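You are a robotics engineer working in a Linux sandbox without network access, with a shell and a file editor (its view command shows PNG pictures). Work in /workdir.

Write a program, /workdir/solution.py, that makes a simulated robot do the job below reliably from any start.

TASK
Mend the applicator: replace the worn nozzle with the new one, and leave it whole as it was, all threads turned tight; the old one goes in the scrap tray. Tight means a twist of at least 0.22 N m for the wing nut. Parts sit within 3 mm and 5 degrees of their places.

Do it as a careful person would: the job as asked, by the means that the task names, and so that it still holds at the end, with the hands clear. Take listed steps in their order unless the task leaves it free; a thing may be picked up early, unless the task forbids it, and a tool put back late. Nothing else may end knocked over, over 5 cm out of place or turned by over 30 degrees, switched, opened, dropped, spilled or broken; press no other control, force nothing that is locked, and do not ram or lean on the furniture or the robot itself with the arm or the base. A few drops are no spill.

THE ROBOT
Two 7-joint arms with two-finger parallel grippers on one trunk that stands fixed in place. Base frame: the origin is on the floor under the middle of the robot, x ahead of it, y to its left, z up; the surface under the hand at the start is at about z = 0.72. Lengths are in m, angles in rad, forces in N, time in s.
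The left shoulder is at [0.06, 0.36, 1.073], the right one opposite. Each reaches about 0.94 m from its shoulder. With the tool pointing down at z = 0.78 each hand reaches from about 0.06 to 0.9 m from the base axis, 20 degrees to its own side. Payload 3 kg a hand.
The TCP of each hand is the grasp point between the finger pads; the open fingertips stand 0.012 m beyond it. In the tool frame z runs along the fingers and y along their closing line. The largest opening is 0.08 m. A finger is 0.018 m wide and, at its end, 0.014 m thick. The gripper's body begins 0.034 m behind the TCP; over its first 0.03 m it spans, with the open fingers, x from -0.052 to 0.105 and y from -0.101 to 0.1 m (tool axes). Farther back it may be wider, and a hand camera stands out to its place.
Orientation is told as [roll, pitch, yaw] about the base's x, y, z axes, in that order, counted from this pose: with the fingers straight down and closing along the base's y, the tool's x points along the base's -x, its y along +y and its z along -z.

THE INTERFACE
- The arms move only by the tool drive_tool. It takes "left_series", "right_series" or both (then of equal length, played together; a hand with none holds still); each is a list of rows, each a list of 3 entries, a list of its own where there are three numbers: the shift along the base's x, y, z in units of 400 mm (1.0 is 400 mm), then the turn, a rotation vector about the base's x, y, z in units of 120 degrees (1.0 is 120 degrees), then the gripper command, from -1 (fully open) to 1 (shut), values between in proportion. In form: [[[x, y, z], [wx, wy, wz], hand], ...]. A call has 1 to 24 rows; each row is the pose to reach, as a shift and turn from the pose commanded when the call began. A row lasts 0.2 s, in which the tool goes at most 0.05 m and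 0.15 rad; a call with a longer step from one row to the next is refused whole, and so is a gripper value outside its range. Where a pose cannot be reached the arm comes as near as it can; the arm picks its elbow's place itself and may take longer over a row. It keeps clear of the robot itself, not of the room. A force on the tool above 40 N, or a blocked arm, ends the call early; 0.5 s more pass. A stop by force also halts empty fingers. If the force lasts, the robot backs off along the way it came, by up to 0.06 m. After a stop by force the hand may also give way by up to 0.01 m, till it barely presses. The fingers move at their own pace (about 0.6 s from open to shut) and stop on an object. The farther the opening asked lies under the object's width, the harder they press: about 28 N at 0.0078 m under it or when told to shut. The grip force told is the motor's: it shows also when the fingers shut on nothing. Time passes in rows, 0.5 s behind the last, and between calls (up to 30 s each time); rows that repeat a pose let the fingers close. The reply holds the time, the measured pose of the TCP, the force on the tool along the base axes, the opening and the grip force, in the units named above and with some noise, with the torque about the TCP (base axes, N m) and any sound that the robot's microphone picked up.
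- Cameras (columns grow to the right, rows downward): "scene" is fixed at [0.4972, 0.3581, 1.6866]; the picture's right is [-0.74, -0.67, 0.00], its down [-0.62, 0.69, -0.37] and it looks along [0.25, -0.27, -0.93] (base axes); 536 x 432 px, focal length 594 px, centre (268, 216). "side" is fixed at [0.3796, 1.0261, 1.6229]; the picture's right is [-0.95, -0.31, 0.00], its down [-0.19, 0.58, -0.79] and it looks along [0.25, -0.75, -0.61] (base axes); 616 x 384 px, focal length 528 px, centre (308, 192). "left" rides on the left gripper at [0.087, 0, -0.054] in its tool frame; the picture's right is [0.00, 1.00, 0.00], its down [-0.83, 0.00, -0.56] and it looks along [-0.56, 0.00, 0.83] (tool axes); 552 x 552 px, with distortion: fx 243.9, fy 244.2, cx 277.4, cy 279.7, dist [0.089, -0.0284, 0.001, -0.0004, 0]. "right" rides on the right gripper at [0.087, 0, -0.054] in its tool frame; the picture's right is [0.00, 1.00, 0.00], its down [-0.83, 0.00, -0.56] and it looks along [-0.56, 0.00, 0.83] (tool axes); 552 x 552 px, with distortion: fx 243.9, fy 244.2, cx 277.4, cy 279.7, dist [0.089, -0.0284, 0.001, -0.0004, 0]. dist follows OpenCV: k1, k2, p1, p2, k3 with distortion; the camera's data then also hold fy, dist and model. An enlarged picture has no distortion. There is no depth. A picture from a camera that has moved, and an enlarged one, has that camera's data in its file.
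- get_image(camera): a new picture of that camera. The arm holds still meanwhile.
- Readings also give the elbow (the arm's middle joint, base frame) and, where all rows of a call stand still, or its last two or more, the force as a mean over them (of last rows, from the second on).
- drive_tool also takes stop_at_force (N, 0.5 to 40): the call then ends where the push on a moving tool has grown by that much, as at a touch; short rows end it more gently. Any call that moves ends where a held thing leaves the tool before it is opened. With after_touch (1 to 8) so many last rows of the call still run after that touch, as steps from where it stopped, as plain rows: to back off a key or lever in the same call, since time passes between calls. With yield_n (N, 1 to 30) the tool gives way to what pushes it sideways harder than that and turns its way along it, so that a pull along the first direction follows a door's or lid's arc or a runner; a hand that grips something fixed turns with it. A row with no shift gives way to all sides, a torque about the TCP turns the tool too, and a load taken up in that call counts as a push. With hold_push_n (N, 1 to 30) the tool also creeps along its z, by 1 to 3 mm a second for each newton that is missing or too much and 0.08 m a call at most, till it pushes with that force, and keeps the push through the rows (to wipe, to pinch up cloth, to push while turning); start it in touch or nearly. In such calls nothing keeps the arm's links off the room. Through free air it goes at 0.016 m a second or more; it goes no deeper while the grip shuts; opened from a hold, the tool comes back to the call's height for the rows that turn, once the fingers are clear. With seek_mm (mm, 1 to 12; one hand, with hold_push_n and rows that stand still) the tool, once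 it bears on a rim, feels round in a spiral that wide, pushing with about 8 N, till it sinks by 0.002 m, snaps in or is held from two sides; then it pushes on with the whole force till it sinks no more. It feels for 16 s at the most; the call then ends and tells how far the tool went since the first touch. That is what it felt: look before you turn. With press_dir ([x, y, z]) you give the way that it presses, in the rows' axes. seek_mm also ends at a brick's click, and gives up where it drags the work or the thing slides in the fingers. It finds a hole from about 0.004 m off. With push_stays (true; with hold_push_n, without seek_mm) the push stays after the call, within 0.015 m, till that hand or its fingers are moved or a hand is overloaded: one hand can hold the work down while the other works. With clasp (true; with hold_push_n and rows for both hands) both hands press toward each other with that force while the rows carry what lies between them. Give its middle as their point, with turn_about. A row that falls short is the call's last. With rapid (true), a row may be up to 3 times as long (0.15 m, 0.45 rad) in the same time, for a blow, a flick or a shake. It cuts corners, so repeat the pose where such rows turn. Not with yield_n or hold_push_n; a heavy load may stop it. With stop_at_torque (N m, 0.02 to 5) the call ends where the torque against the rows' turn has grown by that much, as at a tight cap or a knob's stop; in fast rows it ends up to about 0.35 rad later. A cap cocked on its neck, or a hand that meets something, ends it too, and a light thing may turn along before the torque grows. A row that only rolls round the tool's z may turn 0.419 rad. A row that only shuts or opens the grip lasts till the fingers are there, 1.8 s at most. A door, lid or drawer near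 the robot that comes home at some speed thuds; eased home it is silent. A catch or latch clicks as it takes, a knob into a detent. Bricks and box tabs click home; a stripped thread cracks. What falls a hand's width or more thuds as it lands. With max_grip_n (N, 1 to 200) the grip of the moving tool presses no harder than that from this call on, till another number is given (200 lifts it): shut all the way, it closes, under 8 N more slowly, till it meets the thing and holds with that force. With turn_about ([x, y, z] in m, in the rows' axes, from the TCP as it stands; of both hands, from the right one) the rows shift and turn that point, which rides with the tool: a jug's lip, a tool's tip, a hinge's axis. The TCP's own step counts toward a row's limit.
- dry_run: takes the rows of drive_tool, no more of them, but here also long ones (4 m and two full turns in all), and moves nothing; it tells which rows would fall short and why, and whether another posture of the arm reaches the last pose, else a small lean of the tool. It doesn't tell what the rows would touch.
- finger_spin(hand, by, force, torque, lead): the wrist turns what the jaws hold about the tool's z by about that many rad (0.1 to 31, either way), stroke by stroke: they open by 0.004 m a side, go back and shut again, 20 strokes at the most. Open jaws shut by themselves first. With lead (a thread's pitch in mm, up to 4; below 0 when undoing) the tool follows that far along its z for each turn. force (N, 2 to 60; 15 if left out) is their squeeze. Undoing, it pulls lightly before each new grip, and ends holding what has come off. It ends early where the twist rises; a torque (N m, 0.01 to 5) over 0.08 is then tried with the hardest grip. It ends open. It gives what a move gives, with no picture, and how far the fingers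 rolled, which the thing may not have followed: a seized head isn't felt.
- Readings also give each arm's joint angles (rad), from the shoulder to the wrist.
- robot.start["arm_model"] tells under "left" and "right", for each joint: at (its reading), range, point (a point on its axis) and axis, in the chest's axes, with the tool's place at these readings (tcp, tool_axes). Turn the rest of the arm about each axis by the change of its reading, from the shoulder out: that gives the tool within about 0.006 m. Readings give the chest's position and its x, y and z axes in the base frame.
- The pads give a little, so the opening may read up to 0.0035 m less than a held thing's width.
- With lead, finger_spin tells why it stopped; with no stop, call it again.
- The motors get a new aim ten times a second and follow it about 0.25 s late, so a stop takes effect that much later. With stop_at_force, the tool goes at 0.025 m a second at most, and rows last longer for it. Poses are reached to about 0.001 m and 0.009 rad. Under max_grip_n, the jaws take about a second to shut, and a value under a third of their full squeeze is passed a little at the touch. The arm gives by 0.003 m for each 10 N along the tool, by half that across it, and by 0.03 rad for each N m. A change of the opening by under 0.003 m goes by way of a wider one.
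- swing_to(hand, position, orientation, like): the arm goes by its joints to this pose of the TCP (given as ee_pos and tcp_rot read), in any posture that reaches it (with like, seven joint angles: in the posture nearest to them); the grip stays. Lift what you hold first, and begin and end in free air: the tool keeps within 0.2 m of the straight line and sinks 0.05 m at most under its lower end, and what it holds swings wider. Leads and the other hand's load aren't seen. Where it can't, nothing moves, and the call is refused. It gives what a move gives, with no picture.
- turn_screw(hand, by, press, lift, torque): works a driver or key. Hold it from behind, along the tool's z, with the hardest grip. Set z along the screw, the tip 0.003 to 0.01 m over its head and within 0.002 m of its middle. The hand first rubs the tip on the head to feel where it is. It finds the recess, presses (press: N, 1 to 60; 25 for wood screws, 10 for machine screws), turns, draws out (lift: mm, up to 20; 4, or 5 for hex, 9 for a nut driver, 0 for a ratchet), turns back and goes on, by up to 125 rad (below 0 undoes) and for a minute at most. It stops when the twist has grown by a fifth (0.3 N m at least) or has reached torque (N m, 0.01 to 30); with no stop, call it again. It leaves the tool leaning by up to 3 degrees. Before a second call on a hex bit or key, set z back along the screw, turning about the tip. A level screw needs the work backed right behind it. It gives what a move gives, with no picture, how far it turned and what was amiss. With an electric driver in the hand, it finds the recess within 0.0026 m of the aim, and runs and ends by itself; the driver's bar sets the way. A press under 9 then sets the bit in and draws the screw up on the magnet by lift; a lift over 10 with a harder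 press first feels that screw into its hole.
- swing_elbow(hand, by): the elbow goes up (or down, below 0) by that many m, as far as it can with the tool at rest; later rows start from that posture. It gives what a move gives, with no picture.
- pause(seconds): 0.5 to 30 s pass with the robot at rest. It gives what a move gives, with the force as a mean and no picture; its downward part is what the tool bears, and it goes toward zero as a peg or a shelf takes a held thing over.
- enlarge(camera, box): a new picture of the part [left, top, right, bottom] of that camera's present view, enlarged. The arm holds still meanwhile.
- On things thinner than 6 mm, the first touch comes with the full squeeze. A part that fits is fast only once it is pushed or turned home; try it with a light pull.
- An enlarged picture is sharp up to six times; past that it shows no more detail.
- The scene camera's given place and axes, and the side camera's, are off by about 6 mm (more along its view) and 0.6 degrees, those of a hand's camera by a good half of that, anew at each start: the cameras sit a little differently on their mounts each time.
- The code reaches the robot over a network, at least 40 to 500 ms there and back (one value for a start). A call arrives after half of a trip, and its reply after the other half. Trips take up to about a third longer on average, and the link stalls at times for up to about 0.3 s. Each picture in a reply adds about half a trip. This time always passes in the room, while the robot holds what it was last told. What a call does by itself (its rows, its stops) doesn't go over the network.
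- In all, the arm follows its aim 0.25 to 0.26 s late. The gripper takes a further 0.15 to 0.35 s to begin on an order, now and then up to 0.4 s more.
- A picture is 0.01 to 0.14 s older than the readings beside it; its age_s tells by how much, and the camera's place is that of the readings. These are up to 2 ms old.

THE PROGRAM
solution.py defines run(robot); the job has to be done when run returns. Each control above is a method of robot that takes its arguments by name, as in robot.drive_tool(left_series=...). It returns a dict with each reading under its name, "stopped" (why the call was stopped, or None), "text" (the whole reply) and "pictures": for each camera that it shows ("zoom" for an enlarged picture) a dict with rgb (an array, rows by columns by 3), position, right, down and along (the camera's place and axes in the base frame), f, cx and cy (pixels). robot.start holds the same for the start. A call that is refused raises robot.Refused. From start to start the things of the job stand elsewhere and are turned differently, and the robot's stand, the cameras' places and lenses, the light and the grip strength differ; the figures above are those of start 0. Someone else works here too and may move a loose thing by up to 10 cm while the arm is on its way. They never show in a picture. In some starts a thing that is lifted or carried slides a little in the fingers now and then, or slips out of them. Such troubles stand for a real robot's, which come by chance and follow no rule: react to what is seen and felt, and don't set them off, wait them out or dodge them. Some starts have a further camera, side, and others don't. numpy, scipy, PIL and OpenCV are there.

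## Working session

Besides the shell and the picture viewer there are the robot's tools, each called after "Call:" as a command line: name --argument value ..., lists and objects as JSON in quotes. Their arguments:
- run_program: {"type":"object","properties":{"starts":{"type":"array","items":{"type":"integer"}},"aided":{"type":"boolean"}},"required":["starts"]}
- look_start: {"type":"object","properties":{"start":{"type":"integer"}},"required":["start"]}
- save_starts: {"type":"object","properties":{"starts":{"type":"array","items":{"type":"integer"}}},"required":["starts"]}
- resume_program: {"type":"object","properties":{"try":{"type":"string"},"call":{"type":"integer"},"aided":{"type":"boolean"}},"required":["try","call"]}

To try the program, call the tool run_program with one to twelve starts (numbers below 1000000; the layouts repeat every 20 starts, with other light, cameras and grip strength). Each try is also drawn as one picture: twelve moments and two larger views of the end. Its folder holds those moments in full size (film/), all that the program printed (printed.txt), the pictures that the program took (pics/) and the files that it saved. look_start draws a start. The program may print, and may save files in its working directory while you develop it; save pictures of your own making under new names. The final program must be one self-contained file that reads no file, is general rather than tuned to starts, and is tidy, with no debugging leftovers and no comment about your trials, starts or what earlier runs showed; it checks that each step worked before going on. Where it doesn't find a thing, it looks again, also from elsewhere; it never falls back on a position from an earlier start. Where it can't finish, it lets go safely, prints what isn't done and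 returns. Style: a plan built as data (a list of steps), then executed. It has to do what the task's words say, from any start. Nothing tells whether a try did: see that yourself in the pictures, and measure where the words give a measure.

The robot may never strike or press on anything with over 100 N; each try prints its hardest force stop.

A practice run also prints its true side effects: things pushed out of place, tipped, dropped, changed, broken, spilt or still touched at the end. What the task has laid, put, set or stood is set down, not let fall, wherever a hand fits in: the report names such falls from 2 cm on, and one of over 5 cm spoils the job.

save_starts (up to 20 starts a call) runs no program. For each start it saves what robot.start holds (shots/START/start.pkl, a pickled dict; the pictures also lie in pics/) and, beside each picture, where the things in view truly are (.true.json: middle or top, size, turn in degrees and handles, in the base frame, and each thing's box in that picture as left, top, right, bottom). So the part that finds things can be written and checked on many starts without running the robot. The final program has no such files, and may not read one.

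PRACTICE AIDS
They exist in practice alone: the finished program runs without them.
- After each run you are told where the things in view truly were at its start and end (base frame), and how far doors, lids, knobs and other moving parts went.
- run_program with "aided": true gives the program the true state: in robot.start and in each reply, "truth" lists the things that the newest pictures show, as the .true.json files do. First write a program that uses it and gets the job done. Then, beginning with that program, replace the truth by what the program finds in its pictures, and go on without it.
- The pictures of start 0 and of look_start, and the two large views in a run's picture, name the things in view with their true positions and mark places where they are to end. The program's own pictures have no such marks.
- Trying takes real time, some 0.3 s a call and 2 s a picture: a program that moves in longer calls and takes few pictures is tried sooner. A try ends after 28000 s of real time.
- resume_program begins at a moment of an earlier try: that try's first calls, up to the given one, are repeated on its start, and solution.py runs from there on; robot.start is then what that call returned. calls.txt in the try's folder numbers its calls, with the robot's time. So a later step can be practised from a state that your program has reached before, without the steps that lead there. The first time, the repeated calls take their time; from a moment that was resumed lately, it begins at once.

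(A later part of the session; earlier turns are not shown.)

```bash
cd /workdir && wc -l src/*.py && cat src/a_head.py && cat src/c_bench.py
```

```text
  215 src/a_head.py
  322 src/b_vision.py
  141 src/c_bench.py
  165 src/d_arm.py
  512 src/e_job.py
  442 src/f_steps.py
  133 src/z_dev.py
 1930 total
"""Replace the worn nozzle of the mortar applicator and put the old one in the scrap tray.

The left hand does the work. Its camera is calibrated on the blue clamp plate; every part is
found by fitting its outline to the pictures, and every move is checked against a height map
of the bench. PLAN, at the end of the file, lists the steps.
"""
from contextlib import suppress
from dataclasses import dataclass, field, replace
from functools import cached_property
from typing import NamedTuple

import cv2
import numpy as np
from scipy import ndimage
from scipy.optimize import least_squares
from scipy.spatial import ConvexHull
from scipy.spatial.transform import Rotation

PI = np.pi
UP = np.array([0.0, 0.0, 1.0])
inv = np.linalg.inv


class Trouble(Exception):
    """A step could not be carried out."""


class OutOfReach(Trouble):
    """The hand fell short of its aim without meeting anything."""


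# ---------------------------------------------------------------- poses and shapes

def pose(at=(0, 0, 0), yaw=0.0, pitch=0.0, roll=0.0):
    """A 4x4 pose, turned about the base's x, y and z in that order."""
    frame = np.eye(4)
    frame[:3, :3] = Rotation.from_euler('xyz', [roll, pitch, yaw]).as_matrix()
    frame[:3, 3] = at
    return frame


def nudge(change):
    """The pose for a shift (first three numbers) and a rotation vector (last three)."""
    frame = np.eye(4)
    frame[:3, :3] = cv2.Rodrigues(np.array(change[3:6], float))[0]
    frame[:3, 3] = change[:3]
    return frame


def shifted(frame, by):
    frame = frame.copy()
    frame[:3, 3] += by
    return frame


def carry(frame, points):
    return np.asarray(points) @ frame[:3, :3].T + frame[:3, 3]


def heading(frame):
    """The yaw of a frame, taken from its y axis (for the hand: the closing line)."""
    return float(np.arctan2(-frame[0, 1], frame[1, 1]))


def lean(frame):
    """The angle between a frame's z axis and the vertical."""
    return float(np.arccos(np.clip(frame[2, 2], -1, 1)))


def tilt_axis(frame):
    """The level line about which a frame is tipped; its x axis if it is upright or upside down."""
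    axis = np.cross(UP, frame[:3, 2]) if 1e-6 < lean(frame) < 2.8 else frame[:3, 0] * [1, 1, 0]
    return axis / np.linalg.norm(axis)


def tilted(frame, tilt):
    """The orientation of a frame that is tipped on or back until it leans by tilt."""
    return nudge([0, 0, 0, *tilt_axis(frame) * (tilt - lean(frame))]) @ shifted(frame, -frame[:3, 3])


def wrap(angle, period=2 * PI):
    return (angle + period / 2) % period - period / 2


def apart(a, b):
    """The level distance between two poses."""
    return float(np.linalg.norm(a[:2, 3] - b[:2, 3]))


def box(xs, ys, zs):
    return np.array([(x, y, z) for x in xs for y in ys for z in zs], float)


def turned(*profile, centre=(0.0, 0.0)):
    """The corners of a convex turned body given by (z, radius) pairs."""
    angles = np.linspace(0, 2 * PI, 28, endpoint=False)
    return np.array([(centre[0] + r * np.cos(a), centre[1] + r * np.sin(a), z)
                     for z, r in profile for a in angles])


def rounded_box(half_x, half_y, radius, zs):
    return np.vstack([turned(*[(z, radius) for z in zs], centre=(sx * (half_x - radius), sy * (half_y - radius)))
                      for sx in (-1, 1) for sy in (-1, 1)])


# ---------------------------------------------------------------- the parts

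# A shape is a list of convex pieces. Its frame stands on the middle of its underside, with x
# along the plate's length or the nut's wings. The applicator's frame is that of the seated plate.
PLATE = [box((-0.072, 0.072), (-0.026, 0.026), (0, 0.012))]
NOZZLE = [turned((0, 0.013), (0.0095, 0.013)),
          turned((0.0095, 0.025), (0.0155, 0.025)),
          turned((0.0155, 0.016), (0.042, 0.016), (0.061, 0.0104))]
NUT = [turned((0, 0.009), (0.0235, 0.009)),
       box((-0.0185, 0.0185), (-0.0037, 0.0037), (0.010, 0.0255))]
TRAY = [rounded_box(0.060, 0.065, 0.008, (0, 0.030))]
TRAY_WALLS = ([box((side * 0.057, side * 0.060), (-0.065, 0.065), (0, 0.030)) for side in (-1, 1)]
              + [box((-0.060, 0.060), (side * 0.062, side * 0.065), (0, 0.030)) for side in (-1, 1)])

BENCH_ABOUT = 0.72      # height of the bench, until it has been measured
PLATE_SEAT = 0.068      # the seated plate's underside above the bench
NOZZLE_SEAT = -0.015    # the following heights count from there
BODY_TOP = -0.006
NUT_SEAT = 0.012
STUD_TOP = 0.026
STUD_SPAN = 0.056       # from the middle to each stud
TRAY_FLOOR = 0.004      # above the bench
THREAD_LEAD = 0.00125 / (2 * PI)    # a nut's rise for each radian

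BODY = [box((-0.072, 0.072), (-0.032, 0.032), (-0.018, BODY_TOP)),
        box((-0.055, 0.055), (-0.045, 0.045), (-PLATE_SEAT, -0.058)),
        turned((-PLATE_SEAT, 0.028), (-0.018, 0.028)),
        box((-0.018, 0.018), (0, 0.068), (-0.056, -0.020))]
STUDS = [turned((BODY_TOP, 0.004), (STUD_TOP, 0.004), centre=(side * STUD_SPAN, 0)) for side in (-1, 1)]


@dataclass(frozen=True, eq=False)
class Kind:
    """How a kind of part looks, lies and is held."""
    shape: list
    colour: str
    rests: tuple = (0.0,)       # tilts about its x axis at which it can lie on the bench
    rights_from: float = 0.22   # the tilt from which it falls back on its foot
    period: float = PI          # the turn about its axis after which it looks the same
    grip_height: float = 0.0    # the TCP above its underside
    grip_pitches: tuple = (0.0,)
    grip_shifts: tuple = ((0.0, 0.0), (0.0, 0.007))     # along its x and upward: where else it can be gripped
    slips: tuple = ()           # the ways of sliding between the pads that its picture tells
    creases: tuple = ()         # faces at whose rim the colour ends when the next face is in shade

    @cached_property
    def corners(self):
        return np.vstack(self.shape)

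    @cached_property
    def points(self):
        """Its corners, and points all through it."""
        grid = box(*[np.linspace(low, high, 2 + int((high - low) / 0.004))
                     for low, high in zip(self.corners.min(0), self.corners.max(0))])
        faces = [ConvexHull(piece).equations for piece in self.shape]
        inside = np.any([(grid @ face[:, :3].T + face[:, 3]).max(1) < 1e-6 for face in faces], axis=0)
        return np.vstack([self.corners, grid[inside]])

    @property
    def middle(self):
        return self.corners[:, 2].max() / 2 * UP

    @property
    def spins(self):
        """The turns about its axis that make no difference."""
        return np.arange(0, 2 * PI - 1e-6, self.period)

    def centre(self, frame):
        return carry(frame, self.middle)

    def bottom(self, frame):
        return carry(frame, self.corners)[:, 2].min()

    def resting(self, frame, xy, level):
        """The pose with this frame's orientation that touches a level, with its middle above xy."""
        return shifted(frame, np.append(xy - self.centre(frame)[:2], level - self.bottom(frame)))

    def settled(self, frame, level):
        """The pose nearest to this one in which it rests on a level."""
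        rest = min(self.rests, key=lambda rest: abs(rest - lean(frame)))
        return self.resting(tilted(frame, rest), self.centre(frame)[:2], level)

    def like(self, frame, other):
        """Of the poses that look the same as this one, the nearest to the other."""
        spins = self.spins if self.period == PI else np.radians(np.arange(360))
        return max((frame @ pose(yaw=spin) for spin in spins), key=lambda spun: (spun[:3, :3] * other[:3, :3]).sum())


@dataclass(eq=False)
class Part:
    name: str
    kind: Kind
    frame: np.ndarray = None    # where it is or, if it is lost, where it was last
    lost: bool = False
    awkward: list = field(default_factory=list)     # poses in which it could not be gripped as usual


# Which of the shifts (0 to 2) and turns (3 to 5) a fit may change.
LEVEL, SHIFTS, FREE = (0, 1, 5), (0, 1, 2), (0, 1, 2, 3, 4, 5)
ALONG_PADS, ACROSS_PADS, IN_PADS, ON_AXIS = (0,), (0, 2), (0, 2, 4), (2, 5)

NOZZLE_PITCHES = tuple(np.radians(np.arange(-60, 61, 7.5)))
NOZZLE_CREASES = (turned((0.0155, 0.025)), turned((0.061, 0.0104)))
NOZZLE_RESTS = (0.0, 0.64, 1.876)
CLAMP_PLATE = Kind(PLATE, 'blue', rights_from=1.1, grip_height=0.014, slips=IN_PADS, creases=(PLATE[0][1::2],),
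                   grip_shifts=tuple((shift, 0.0) for shift in (0.0, -0.03, 0.03, -0.058, 0.058)))
WING_NUT = Kind(NUT, 'black', (0.0, PI / 2, PI), grip_height=0.019, slips=ON_AXIS)
WORN_NOZZLE = Kind(NOZZLE, 'grey', NOZZLE_RESTS, period=PI / 12, grip_height=0.034, grip_pitches=NOZZLE_PITCHES)
NEW_NOZZLE = replace(WORN_NOZZLE, colour='orange', slips=ACROSS_PADS, creases=NOZZLE_CREASES)
SCRAP_TRAY = Kind(TRAY, 'red')


# ---------------------------------------------------------------- the height map

def surface_points(xs, ys, z, spacing=0.008):
    """Points spread over a level rectangle."""
    return box(*[np.linspace(low, high, 2 + int((high - low) / spacing)) for low, high in (xs, ys)], (z,))


HAND_BODY = np.vstack([surface_points((-0.032, 0.032), (-0.102, 0.102), 0.034),
                       surface_points((-0.064, 0.040), (-0.025, 0.025), 0.038),
                       surface_points((-0.080, 0.052), (-0.025, 0.025), 0.044),
                       surface_points((-0.096, -0.080), (-0.025, 0.025), 0.049),
                       surface_points((-0.108, 0.055), (-0.030, 0.030), 0.064, 0.02),
                       turned((0.10, 0.06), (0.15, 0.06), (0.20, 0.07))])
WRIST = np.vstack([turned((-0.06, 0.035), (-0.025, 0.065))[::2], -0.07 * UP])


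def hand_points(opening, width):
    """Points on the hand's underside, in its own frame, with the room that the fingertips need to close to a width."""
    gap = opening / 2
    finger = np.vstack([surface_points((-0.009, 0.009), (width / 2, gap + 0.014), -0.012),
                        surface_points((-0.010, 0.010), (gap, gap + 0.020), 0.009),
                        surface_points((-0.011, 0.011), (gap, gap + 0.026), 0.022)])
    return np.vstack([HAND_BODY, finger, finger * [1, -1, 1]])


class Grip(NamedTuple):
    frame: np.ndarray   # the hand's pose in the part's frame
    width: float        # of the part between the pads
    opening: float      # of the fingers on their way down
    extra: float        # a cost for being askew, end to end, off the middle or shallow


def grips_at(kind, hands, plays=(0.017,)):
    """The Grips for these hand poses in a part's frame, the fingers being wider than the part by one of the plays."""
    for hand in hands:
        x, y, z = carry(inv(hand), kind.points).T
        pinched, passed = y[(np.abs(x) < 0.009) & (z > -0.0105)], y[(np.abs(x) < 0.014) & (z > -0.014)]
        if len(pinched) < 8 or z.max() > 0.032:
            continue
        middle = (pinched.min() + pinched.max()) / 2
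        line = np.abs(hand[:3, 1])
        skew = np.arccos(min(line.max() if kind.period == PI else max(line[2], np.hypot(*line[:2])), 1))
        extra = 4 * skew + 3 * line[2] + 25 * abs(hand[0, 3]) + 100 * max(0.006 - z.max(), 0)
        for play in plays:
            opening = 2 * np.abs(passed - middle).max() + play
            if opening < 0.086:
                yield Grip(hand @ pose((0, middle, 0)), np.ptp(pinched), min(opening, 0.08), extra + 150 * (0.017 - play))


def usual_grips(kind):
    """The ways to hold an upright part so that its pose in the hand is well known."""
    return list(grips_at(kind, [pose(UP * kind.grip_height, spin, pitch)
                                for spin in kind.spins for pitch in kind.grip_pitches]))


def makeshift_grips(kind, frame, ways=16):
    """Grips on a part in any pose, the fingers closing on a level line that is turned in so many ways."""
    x, y, _ = tilt_axis(frame)
    hands = [pose(carry(frame, (shift, 0, kind.grip_height)) + UP * lift, np.arctan2(y, x) + yaw, pitch)
             for shift, lift in kind.grip_shifts for yaw in np.arange(ways) * 2 * PI / ways
             for pitch in np.radians([-34, -24, -12, 0, 12, 24, 35, 44, 52])]
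    points = hand_points(0.0, 0.0)
    lacks = [max(kind.bottom(frame) + 0.002 - carry(hand, points)[:, 2].min(), 0) for hand in hands]
    hands = [inv(frame) @ shifted(hand, UP * lack) for hand, lack in zip(hands, lacks)]
    return list(grips_at(kind, hands, (0.017, 0.007)))


def presses(kind, frame):
    """Ways to set the shut fingertips on top of a part, as Grips."""
    points = carry(frame, kind.points)
    top = points[points[:, 2] > points[:, 2].max() - 0.003].mean(0)
    return [Grip(inv(frame) @ pose(top, yaw, pitch) @ pose((-0.006 * np.sign(pitch), aside, 0.012)), 0.0, 0.0,
                 abs(pitch) + 80 * abs(aside))
            for yaw in np.arange(16) * PI / 8 for pitch in np.radians([-24, -6, 0, 6, 24, 44])
            for aside in (-0.009, 0.0, 0.009)]


def wood_mask(view):
    """The pixels that surely show the bench top."""
    other = cv2.medianBlur((~COLOURS['wood'](*view.tones, view.steel)).astype(np.uint8), 3) | view.blind
    return widened(~widened(other, 5), 4)


class Bench:
    """Where the bench is bare, and how tall the things on it are at most."""
    CELL = 0.005
    CORNER = np.array([0.35, -0.50])
    CELLS = (150, 260)
    WALL, SLOPE = 0.04, 1.8     # above a wall of this height, a broad thing rises at this slope at most

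    def __init__(self, views, level, solids):
        """Carve away the space through which the bench top shows; leave out the known solids."""
        self.level = level
        self.spots = self.CORNER + self.CELL * np.moveaxis(np.indices(self.CELLS), 0, 2)
        wood = [wood_mask(view) for view in views]
        tall, footing = np.zeros(self.CELLS), None
        for height in np.arange(0.002, 0.2, 0.008):
            asked = (tall > height - 0.004) | (height < self.WALL)
            points = np.column_stack([self.spots[asked], np.full(asked.sum(), level + height)])
            asked[asked] = ~np.any([view.at(mask, points) for view, mask in zip(views, wood)], axis=0)
            tall[asked] = height + 0.008
            footing = asked if footing is None else footing
        pieces, _ = ndimage.label(ndimage.binary_opening(~footing, iterations=2))
        top = pieces == 1 + np.argmax(np.bincount(pieces.ravel())[1:])
        specks, _ = ndimage.label(footing)
        footing &= np.bincount(specks.ravel())[specks] > 8
        known = widened(self.painted(np.zeros(self.CELLS), solids) > 0, 3)
        inward = self.CELL * ndimage.distance_transform_edt(ndimage.binary_closing(footing & ~known, iterations=2))
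        broad = self.CELL * ndimage.distance_transform_edt(inward < 0.06) < 0.09
        slim = np.interp(ndimage.maximum_filter(inward, 9), [0.008, 0.015], [self.WALL, 0.11])
        tall = np.minimum(tall, np.where(broad, self.WALL + self.SLOPE * inward, slim))
        tall = np.where(known | ~widened(footing, 4), 0, tall)
        self.off = ~np.maximum.accumulate(top, axis=0)
        self.ground = level + np.where(self.off, 0.02, tall)

    def painted(self, heights, solids):
        """A height map with these (shape, frame) pairs standing on it."""
        for shape, frame in solids:
            for piece in shape:
                points = carry(frame, piece)
                cells = np.round((points[:, 1::-1] - self.CORNER[::-1]) / self.CELL * 16).astype(np.int32)
                cover = cv2.fillConvexPoly(np.zeros(self.CELLS, np.uint8), cv2.convexHull(cells), 1, shift=4)
                heights = np.where(cover, np.maximum(heights, points[:, 2].max()), heights)
        return heights

    def padded(self, solids, pad):
        """The heights with the solids, and everything wider by pad."""
        size = 2 * round(pad / self.CELL) + 1
        return cv2.dilate(self.painted(self.ground, solids), cv2.getStructuringElement(cv2.MORPH_ELLIPSE, (size, size)))

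    def lookup(self, grid, points):
        cells = np.clip(np.round((points[..., :2] - self.CORNER) / self.CELL).astype(int), 0, np.array(self.CELLS) - 1)
        return grid[cells[..., 0], cells[..., 1]]

    def room(self, heights, frames, points, wrists):
        """For each frame, the least height above the map of its points and of the wrist that goes with it."""
        placed = np.concatenate([points @ frames[:, :3, :3].transpose(0, 2, 1) + frames[:, None, :3, 3],
                                 WRIST + wrists[:, None]], axis=1)
        return (placed[..., 2] - self.lookup(heights, placed)).min(1)
```

```bash
cd /workdir && cat src/e_job.py
```

```text
# ---------------------------------------------------------------- looking

SURE = 0.75         # least agreement of outline and colour for a part to count as seen
SURE_ALL_ROUND = 0.69   # the same, for close views from all sides


class Watcher:
    """What the left hand knows of the bench, how it gets about and how it looks for things."""

    def __init__(self, robot):
        self.robot = robot
        self.arm = Arm(robot, 'left')
        self.mount = inv(self.arm.at.frame) @ camera_frame(robot.start['pictures']['left'])
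        self.correction = np.eye(4)
        self.wood = self.applicator = self.bench = None
        self.parts = {}
        self.seats = {}                 # where the applicator's parts belong
        self.held = self.grip = None    # the part in the hand, and the hand's pose in its frame
        self.width = 0.0                # the opening at which it was gripped
        self.firm = False               # whether its pose in the hand is well known
        self.bumps = []                 # hand poses that met something unforeseen or were out of reach

    # What is where.

    @property
    def level(self):
        return self.applicator[2, 3] - PLATE_SEAT

    def solids(self, without=None):
        """The applicator and the parts that lie about, as (shape, frame) pairs."""
        return [(BODY + STUDS, self.applicator)] + [
            (part.kind.shape, part.frame) for part in self.parts.values()
            if part.frame is not None and not part.lost and part not in (without, self.held)]

    def obstacles(self, without=None):
        """The solids, with the tray open at the top."""
        return [(TRAY_WALLS if shape is TRAY else shape, frame) for shape, frame in self.solids(without)]

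    def in_the_way(self, part):
        """Whatever may hide a part."""
        held = [] if self.held in (None, part) else [(self.held.kind.shape, self.held.frame)]
        return self.obstacles(without=part) + held

    def review_hold(self):
        """Bring the held part's pose up to date. Returns what has gone wrong with it, if anything."""
        part, opening = self.held, self.arm.at.opening
        if not part:
            return None
        part.frame = self.arm.at.frame @ inv(self.grip)
        if self.arm.emptied or opening < (0.63 * self.width if self.firm else 0.003):
            self.held, part.lost = None, True
            return f'the {part.name} slipped out of the fingers'
        if self.firm and opening < self.width - 0.003:
            part.frame = shifted(part.frame, -0.02 * UP)
            self.grip, self.firm = inv(part.frame) @ self.arm.at.frame, False
            return f'the {part.name} has slid far down in the fingers'
        return None

    def check_hold(self):
        if mishap := self.review_hold():
            raise Trouble(mishap)

    # Getting about.

    def room_under(self, aims, pad):
        """For each aim, how far the hand and its load could sink before they meet something."""
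        opening = self.arm.at.opening if self.held else max(aim.opening for aim in aims)
        points = hand_points(opening, opening)
        if self.held:
            points = np.vstack([points, carry(inv(self.grip), self.held.kind.points)])
        frames = np.array([aim.frame for aim in aims])
        return self.bench.room(self.bench.padded(self.obstacles(), pad), frames, points, self.arm.wrists(frames))

    def travel(self, goal):
        """Go to an aim, just high enough to clear everything; where the map shows no room, by feel."""
        if self.arm.wound_up:
            self.rise(0.3)
            self.arm.unwind(self.arm.home.but(opening=self.arm.aim.opening))
        start = self.arm.aim
        change = np.subtract(goal, start)
        count = int(max(np.linalg.norm(change[:2]) / 0.035, np.abs(change[3:6]).sum() / 0.13)) + 1
        line = [self.arm.within_reach(Aim(*(start + change * share))) for share in np.arange(1, count) / count]
        line = [start, *(aim.but(z=min(start.z, goal.z)) if self.held else aim for aim in line), goal]
        if np.linalg.norm(change[:2]) > 0.006 or np.abs(change[3:6]).sum() > 0.1:
            margin = 0.012 if not self.held else 0.018 if self.firm else 0.035
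            need = np.array([aim.z for aim in line]) + np.maximum(margin - self.room_under(line, 0.02), 0)
            need = ndimage.maximum_filter1d(need, 3)
            need = np.minimum(np.maximum.accumulate(need), np.maximum.accumulate(need[::-1])[::-1])
            line = [aim.but(z=z) for aim, z in zip(line, need)]
            line.insert(1, line[0])
        lack = max(0.002 - self.room_under([goal], 0.005)[0], 0)
        line[-1] = goal.but(z=max(line[-1].z, goal.z + lack))
        try:
            for leg in (line[:1], line[1:], [goal.raised(lack)]) if self.held else (line + [goal.raised(lack)],):
                self.arm.move(*leg, step=0.018 if self.held else 0.045, hold=1)
                self.check_hold()
        except Trouble:
            if self.arm.stopped and not self.arm.emptied:
                self.bumps.append(goal.frame)
            raise
        if lack:
            self.descend(goal)

    def descend(self, goal):
        """Lower the hand to an aim, feeling for anything in its way."""
        touched = self.arm.move(goal, step=0.005, stop_at_force=5)
        self.check_hold()
        if touched and self.arm.at.z > goal.z + 0.003:
            self.bumps.append(goal.frame)
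            raise Trouble('the hand met something on its way down')

    # Seeing.

    def look(self):
        picture = self.robot.get_image(camera='left')['pictures']['left']
        if self.wood is None:
            self.wood = bench_colour(picture)
        view = View(picture, self.mount, self.correction, self.arm.at.opening, self.wood)
        if self.applicator is not None:
            self.mark_known(view)
        return view

    def mark_known(self, view):
        """Note where the applicator's steel shows in a view, and the parts that could be taken for others."""
        plate = self.parts['clamp plate']
        view.steel = view.draw(BODY + STUDS, self.applicator, grow=2)
        if not plate.lost and plate.frame[2, 3] > self.applicator[2, 3] - 0.01:
            view.steel &= ~view.draw(PLATE, plate.frame)
        for colour, other in (('black', 'grey'), ('grey', 'black')):
            view.lookalikes[colour] = np.zeros(view.size, bool)
            for part in self.parts.values():
                if part.kind.colour == other and not part.lost:
                    view.lookalikes[colour] |= view.draw(part.kind.shape, part.frame, grow=2)

    def views_round(self, xy, height):
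        """Pictures of a place from four sides, from this height above the bench or as low as there is room."""
        arm, views = self.arm, []
        yaws = arm.bearing(xy) + np.array([-2.8, -1.35, 0.1, 1.55])
        for yaw in yaws if arm.aim.yaw < yaws.mean() else yaws[::-1]:
            x, y = xy - 0.3 * (height - 0.07) * np.array([np.cos(yaw), np.sin(yaw)])
            aim = arm.within_reach(Aim(x, y, self.level + height, yaw, opening=0.0 if self.held else 0.08))
            with suppress(OutOfReach):
                self.travel(arm.within_reach(aim.raised(max(0.018 - self.room_under([aim], 0.02)[0], 0))))
            views.append(self.look())
        return views

    def confirm(self, part, views, axes=LEVEL):
        """Whether the part shows about where it is thought to be; if so, its pose is renewed."""
        frame = fit(part.kind, part.frame, views, axes)
        seen = agreement(part.kind, frame, views, self.in_the_way(part)) > SURE
        if seen:
            part.frame = frame
        return seen

    def sightings(self, part, views, centres, fallen):
        """(agreement, pose) pairs for a part near these centres, best first; none off the bench or on its twin."""
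        kind, found = part.kind, []
        for centre in centres:
            nearest = sorted(views, key=lambda view: view.distance(centre))[:5 if fallen else 8]
            found += locate(kind, nearest, self.in_the_way(part), self.level, centre, fallen)
        twins = [kind.centre(frame) for shape, frame in self.solids(without=part) if shape is kind.shape]
        return best_first((score, frame) for score, frame in found
                          if all(np.linalg.norm(kind.centre(frame) - twin) > 0.015 for twin in twins)
                          and not (self.bench and self.bench.lookup(self.bench.off, kind.centre(frame))))

    def likely_places(self, part, views):
        """Where these views show a part's colour in what should be empty space, close above a footing."""
        bench, heights, size = self.bench, SPACE[..., 2], np.ptp(part.kind.corners[:, 1:], axis=0).max()
        empty = between(heights, self.level, self.level + size)
        if part.frame is not None:
            ground = np.where(bench.ground > self.level + 0.03, bench.ground, self.level)
            ground = bench.painted(ground, self.obstacles(without=part))
            ceiling = ndimage.maximum_filter(ground, 9) + size
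            empty = (between(heights, bench.lookup(ground, SPACE), bench.lookup(ceiling, SPACE))
                     & ~bench.lookup(widened(bench.off, 1), SPACE))
        empty &= np.linalg.norm(SPACE - self.arm.shoulder, axis=3) < self.arm.REACH
        return clumps(part.kind, views, self.in_the_way(part), empty)

    def examine(self, part, frame):
        """Whether a part shows from close by about at this pose, however it lies there; if so, its pose is renewed."""
        kind, centre = part.kind, part.kind.centre(frame)
        views = self.views_round(centre[:2], carry(frame, kind.corners)[:, 2].max() - self.level + 0.05)
        found = self.sightings(part, views, [centre], kind is not SCRAP_TRAY)
        part.lost = not found or found[0][0] < SURE_ALL_ROUND
        if not part.lost:
            part.frame = found[0][1] if part.frame is None else kind.like(found[0][1], part.frame)
        return not part.lost

    def search(self, part):
        """Find a part: first round the place where it was, then all over the bench."""
        kind = part.kind
        x, y = self.applicator[:2, 3]
        places = [(x - 0.06, y), (x - 0.08, y - 0.18), (x + 0.05, y - 0.28), (x - 0.08, y + 0.13), (x + 0.08, y - 0.08)]
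        if part.frame is not None:
            places.insert(0, kind.centre(part.frame)[:2])
        seat = [kind.centre(self.seats[part.name]) + 0.004 * UP] if part.name in self.seats else []
        part.lost, views, tried = True, [], []

        def untried(centre):
            return all(np.linalg.norm(centre - other) > 0.015 for other in tried)

        while places and len(tried) < 12:
            self.rise(0.19)
            views += self.views_round(np.array(places.pop(0)), 0.19)
            hunches = []
            for centre in filter(untried, [*self.likely_places(part, views), *seat]):
                hunches += self.sightings(part, views, [centre], kind is not SCRAP_TRAY)[:1]
                if hunches and hunches[-1][0] > SURE:
                    break
            for score, frame in best_first(hunches)[:2]:
                if score > 0.5 and untried(kind.centre(frame)):
                    tried.append(kind.centre(frame))
                    self.rise(0.19)
                    if self.examine(part, frame):
                        return
                    if score > SURE:    # it has been moved since these views were taken
                        views, places = [], [tried[-1][:2], *places]
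                        break
        raise Trouble(f'the {part.name} is nowhere to be seen')

    def rise(self, height):
        """Go straight up, if the hand is not that high above the bench."""
        aim = self.arm.aim
        if aim.z < self.level + height - 0.02:
            self.arm.move(self.arm.within_reach(aim.but(z=self.level + height)), step=0.018 if self.held else 0.04)
            self.check_hold()


# ---------------------------------------------------------------- fetching and putting

HOVER = 0.055       # the hand looks at a part from this far above its grip
CRAMPED = 7.0       # the cost from which the map shows no room for the hand
HOPELESS = 20.0     # the cost from which a grip is not even tried by feel
OUT = 100.0
TOPPLE = 0.65       # a part that is let go at this tilt from lying on its side falls on its side


class Move(NamedTuple):
    cost: float
    crowding: float     # the share of the cost that is due to the hand's pose as it grips
    grip: Grip
    place: np.ndarray


class Worker(Watcher):
    """Chooses grips and places, and moves parts with them. Places are (pose, extra cost) pairs."""

    def __init__(self, robot):
        super().__init__(robot)
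        self.reserved = {}      # for a part, the (shape, frame) of the room that is kept free for it

    # Choosing.

    def kept_free(self, part):
        return [room for other, room in self.reserved.items() if other is not part]

    def cost_function(self, part, kept_free=()):
        """A function that tells how bad a grip is at each of a part's poses, for lack of room or of reach."""
        obstacles = [*self.obstacles(without=part), *kept_free]
        maps = [(self.bench.padded(obstacles, pad), weight) for pad, weight in ((0.0, 8), (0.005, 2), (0.015, 0.8))]

        def crowding(frames, points, maps):
            wrists = self.arm.wrists(frames)
            return sum(weight * np.interp(self.bench.room(heights, frames, points, wrists),
                                          [-0.05, -0.004, 0.002], [2, 1, 0]) for heights, weight in maps)

        def cost(poses, grip, extra=0.0, limit=OUT):
            """The costs with the extra ones; OUT for all but the likeliest few under the limit."""
            frames = poses @ grip.frame
            strain, points = self.arm.strain(frames), hand_points(grip.opening, grip.width)
            known = extra + np.where(strain < 10, strain, OUT)
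            for bump in self.bumps:
                off = np.abs(frames - bump)
                known += CRAMPED * ((off[:, :3, :3] < 0.35).all((1, 2)) & (off[:, :2, 3] < 0.02).all(1))
            few = np.flatnonzero(known < limit)
            rough = known[few] + crowding(frames[few], points[::7], maps[:1])
            few = few[np.argsort(rough)[:min(np.sum(rough < limit), 300)]]
            total = np.full(len(frames), OUT)
            total[few] = known[few] + crowding(frames[few], points, maps)
            return total
        return cost

    def best_move(self, part, grips, places, held=False):
        """The Move that serves best for gripping a part and taking it to one of the places."""
        cost, cost_there = self.cost_function(part), self.cost_function(part, self.kept_free(part))
        frames, extra = map(np.array, zip(*places))
        here = [0.0 if held else cost(part.frame[None], grip)[0] for grip in grips]
        best = Move(np.inf, np.inf, None, None)
        for crowding, grip in sorted(zip(here, grips), key=lambda pair: pair[0] + pair[1].extra):
            first = crowding + grip.extra
            if first + extra.min() >= best.cost:
                break
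            totals = first + cost_there(frames, grip, extra, min(best.cost - first, OUT))
            if totals.min() < best.cost:
                best = Move(totals.min(), crowding, grip, frames[totals.argmin()])
        return best

    def choose_place(self, places):
        """The best of the places for the held part."""
        grip = Grip(self.grip, self.width, min(self.arm.at.opening + 0.017, 0.08), 0.0)
        return self.best_move(self.held, [grip], places, held=True).place

    def free_places(self, part, tilt=0.0, spacing=2):
        """Bare spots where a part can be put out of the way, leaning by tilt."""
        bench, kind = self.bench, part.kind
        solids = self.solids(without=part) + self.kept_free(part)
        room = bench.CELL * ndimage.distance_transform_edt(bench.painted(bench.ground, solids) < bench.level + 0.005)
        to_edge = bench.CELL * ndimage.distance_transform_edt(~bench.off)
        to_others = bench.CELL * ndimage.distance_transform_edt(bench.off | (bench.ground < bench.level + 0.012))
        spots = bench.spots[::spacing, ::spacing].reshape(-1, 2)
        frames = np.array([shifted(np.eye(4), (*xy, bench.level)) for xy in spots[bench.lookup(room, spots) > 0.02]])
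        frames = frames[self.arm.spare_reach(frames) > 0.012]
        frames = np.concatenate([frames @ pose(yaw=yaw) for yaw in np.arange(-PI, PI, PI / 4)])
        lying = kind.resting(tilted(part.frame, tilt), np.zeros(2), 0.0)
        lying = pose(yaw=-np.arctan2(*(tilt_axis(lying) if tilt else lying[:3, 0])[1::-1])) @ lying
        corners = carry(lying, kind.corners)
        outline = surface_points(*zip(corners.min(0)[:2], corners.max(0)[:2]), 0, 0.02)
        placed = outline @ frames[:, :3, :3].transpose(0, 2, 1) + frames[:, None, :3, 3]
        spots = frames[:, :2, 3]
        cluttered = (bench.lookup(room, np.linspace(part.frame[:2, 3], spots, 12)) < 0.02).mean(0)
        extra = (np.interp(bench.lookup(room, placed).min(1), [0.005, 0.015, 0.035], [20, 1.5, 0])
                 + np.interp(bench.lookup(to_edge, placed).min(1), [0.015, 0.035, 0.07, 0.12], [20, 2.5, 0.6, 0])
                 + np.interp(bench.lookup(to_others, spots), [0.03, 0.11], [4, 0])
                 + np.interp(self.arm.spare_reach(frames), [0.012, 0.07], [1.5, 0])
                 + (6 + 12 * cluttered) * np.linalg.norm(spots - part.frame[:2, 3], axis=1))
        for other in self.parts.values():
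            if other is not part and other.kind in (SCRAP_TRAY, NEW_NOZZLE):
                extra += np.interp(np.linalg.norm(spots - other.frame[:2, 3], axis=1), [0.05, 0.11], [2, 0])
        return [(frames[i] @ lying, extra[i]) for i in np.argsort(extra)[:1500]]

    def with_onward(self, part, places, goals):
        """These like places, with the cost of gripping the part once it has settled there and going on to a goal."""
        cost, kind = self.cost_function(part), part.kind
        (frames, extra), (ends, end_extra) = map(np.array, zip(*places)), map(np.array, zip(*goals))
        settled = frames @ inv(frames[0]) @ kind.settled(frames[0], self.level)
        grips = usual_grips(kind) if lean(settled[0]) < 0.1 else makeshift_grips(kind, settled[0], 2)
        grips = grips[::1 + len(grips) // 80]
        onward = np.array([grip.extra + min(cost(ends, grip, end_extra).min(), end_extra.min() + 10) for grip in grips])
        return zip(frames, np.min([cost(settled, grips[i], extra) + onward[i] for i in np.argsort(onward)[:20]], axis=0))

    def better_places(self, part, goals):
        """Places in the open for a part that lies or is held badly, with the cost of the moves that are left."""
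        kind, places, least = part.kind, [], min(extra for _, extra in goals)
        for share in (0.0, 0.5, 1.0):
            standing = self.with_onward(part, self.free_places(part, share * kind.rights_from, 4), goals)
            places += [(frame, extra - least + share) for frame, extra in standing]
        for rest in kind.rests[1:]:
            if rest < lean(part.frame) + 0.4:
                tilt = rest + TOPPLE * (lean(part.frame) > rest + 2 * TOPPLE)
                lying = self.with_onward(part, self.free_places(part, tilt, 4), places)
                places += [(shifted(frame, 0.008 * UP), extra + 3) for frame, extra in lying]
        return [(frame, extra + 5 * sum(apart(frame, other) < 0.025 and abs(lean(frame) - lean(other)) < 0.6
                                        for other in part.awkward)) for frame, extra in places]

    def drag_places(self, part):
        """Places to which a part can slide, with the cost of gripping it there."""
        bench, cost, points = self.bench, self.cost_function(part), carry(part.frame, part.kind.points)
        ways = turned((0, 0.03), (0, 0.055))[::2]
        frames = np.array([shifted(part.frame, way) for way in ways])
        swept = points + np.linspace(0, ways, 6)[:, :, None]
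        blocked = (bench.lookup(bench.padded(self.obstacles(without=part), 0.0), swept) > swept[..., 2]).mean(2)
        extra = 40 * (blocked - blocked[0]).max(0) + 20 * bench.lookup(widened(bench.off, 6), frames[:, :3, 3])
        return list(zip(frames, extra + np.min([np.full(len(frames), HOPELESS)] + [
            cost(frames, grip, grip.extra) for grip in makeshift_grips(part.kind, part.frame)[::5]], axis=0)))

    # Doing.

    def take(self, part, places, look=True):
        """Get a part into a firm grip in which it can go to one of the places, rearranging it first if need be."""
        for _ in range(12):
            if self.held and self.firm:
                return
            if self.held:
                self.set_down(self.choose_place(self.better_places(part, places)))
            elif part.lost:
                self.search(part)
                look = False
            else:
                self.reach_for(part, places, look)
                look = True
        raise Trouble(f'the {part.name} cannot be got into a firm grip')

    def choose_move(self, part, places):
        """A Move for a part, and whether its grip is one of the usual ones that lead straight to the places."""
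        usual = self.best_move(part, usual_grips(part.kind) if lean(part.frame) < 0.1 else [], places)
        if usual.cost - min(extra for _, extra in places) < CRAMPED:
            return usual, True
        part.awkward.append(part.frame)
        makeshift = self.best_move(part, makeshift_grips(part.kind, part.frame), self.better_places(part, places))
        return (usual, True) if usual.cost < makeshift.cost + 1 else (makeshift, False)

    def drag_clear(self, part):
        """Press the shut fingers on a part and draw it into the open. Returns whether there was room to try."""
        arm, move = self.arm, self.best_move(part, presses(part.kind, part.frame), self.drag_places(part))
        if move.crowding > CRAMPED:
            return False
        start, end = (arm.aim_for(frame @ move.grip.frame, 0.0) for frame in (part.frame, move.place))
        self.bumps.append(start.frame)
        self.travel(start.raised(0.012))
        part.lost = True
        if arm.lower(start.z - 0.006):
            arm.move(end.but(z=arm.aim.z), step=0.004, hold_push_n=3, press_dir=[0, 0, -1], stop_at_force=10)
            part.frame = move.place
        self.back_off()
        return True

    def reach_for(self, part, places, look):
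        """Go to a part and, unless a look shows that it is not as expected, grip and lift it."""
        planned = part.frame
        (_, crowding, grip, _), usual = self.choose_move(part, places)
        if crowding > CRAMPED and self.drag_clear(part):
            return
        if crowding > HOPELESS:
            part.lost = True
            raise Trouble(f'the {part.name} lies where the hand cannot get at it')
        self.travel(self.arm.aim_for(planned @ grip.frame, grip.opening).raised(HOVER))
        if look:
            part.lost = not self.confirm(part, [self.look()])
        if part.lost or apart(planned, part.frame) > 0.006:
            return
        if part.kind.period < PI and usual:
            part.frame = shifted(planned, part.frame[:3, 3] - planned[:3, 3])
        goal = self.arm.aim_for(part.frame @ grip.frame, grip.opening)
        self.arm.move(goal.raised(HOVER))
        part.lost = True
        self.descend(goal)
        self.arm.set_opening(0.0)
        width = self.arm.at.opening
        if abs(width - grip.width) > 0.005 if usual else width < 0.6 * grip.width:
            self.bumps += [] if usual else [goal.frame]
            raise Trouble(f'the fingers did not close on the {part.name} as they should')
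        part.frame, part.lost = shifted(self.arm.at.frame @ inv(grip.frame), UP * (goal.z - self.arm.at.z)), False
        if usual and part.kind.slips:
            part.frame = seen_in_hand(part.kind, part.frame, self.look(), ALONG_PADS)
        self.hold(part, inv(part.frame) @ self.arm.at.frame, usual)
        self.lift(0.03)

    def hold(self, part, grip, firm):
        self.held, self.grip, self.width, self.firm = part, grip, self.arm.at.opening, firm
        self.check_hold()

    def lift(self, height):
        """Draw the held part straight up; if it is caught or does not stay in the grip, let it down again."""
        start, part = self.arm.aim, self.held
        caught = self.arm.move(start.raised(height), step=0.005, hold=4, stop_at_force=12)
        mishap = self.review_hold()
        if caught or mishap:
            if self.arm.at.opening > 0.003:
                self.arm.lower(start.z)
            self.release()
            part.lost = True
            self.bumps += [] if mishap else [start.frame]
            raise Trouble(mishap or f'the {part.name} does not come up')

    def check_grip(self):
        """See whether the held part has slid between the pads, and to where."""
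        part = self.held
        if self.firm and part.kind.slips:
            view = self.look()
            part.frame = seen_in_hand(part.kind, view.hand @ inv(self.grip), view, part.kind.slips)
            self.grip = inv(part.frame) @ view.hand

    def aim_to_put(self, frame):
        return self.arm.aim_for(frame @ self.grip, 0.0)

    def release(self):
        self.held = None
        self.arm.set_opening(min(self.arm.at.opening + 0.017, 0.08))

    def back_off(self):
        self.arm.move(self.arm.aim.raised(HOVER), step=0.02, hold=1)

    def set_down(self, place):
        """Put the held part down at this pose, let go and look at it."""
        part, slack = self.held, 0.012 if self.firm else 0.022
        self.travel(self.aim_to_put(place).raised(slack + 0.013))
        self.check_grip()
        goal = self.aim_to_put(place @ pose(yaw=self.firm * (self.arm.aim.yaw - self.aim_to_put(place).yaw)))
        self.arm.move(goal.raised(slack + 0.004))
        touched = self.arm.lower(goal.z - slack)
        self.check_hold()
        if not touched or self.arm.at.z > goal.z + slack + 0.001:
            self.bumps.append(goal.frame)
            raise Trouble(f'the {part.name} found no footing where it was to stand')
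        self.release()
        self.reserved.pop(part, None)
        part.frame = part.kind.settled(part.frame, part.kind.bottom(place))
        self.back_off()
        if not (self.firm and self.confirm(part, [self.look()])) and not self.examine(part, part.frame):
            self.search(part)

    def push_home(self, seat, entry, slack):
        """Lower the held part on to its seat, which it enters this much higher, and let go."""
        part = self.held
        for _ in range(3):
            self.travel(self.aim_to_put(seat).raised(entry + 0.010))
            self.check_grip()
            goal = self.aim_to_put(seat)
            self.arm.move(goal.raised(entry + 0.005), hold=1)
            self.arm.lower(goal.z - 0.004)
            self.check_hold()
            if part.frame[2, 3] > seat[2, 3] + slack:
                self.arm.move(self.arm.aim, hold=2, hold_push_n=6, seek_mm=5, press_dir=[0, 0, -1])
                self.check_hold()
            if abs(part.frame[2, 3] - seat[2, 3]) < slack and apart(part.frame, seat) < 0.006:
                self.release()
                return
            self.lift(goal.z + entry + 0.010 - self.arm.aim.z)
        self.firm = False
        raise Trouble(f'the {part.name} does not go into its place')
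```

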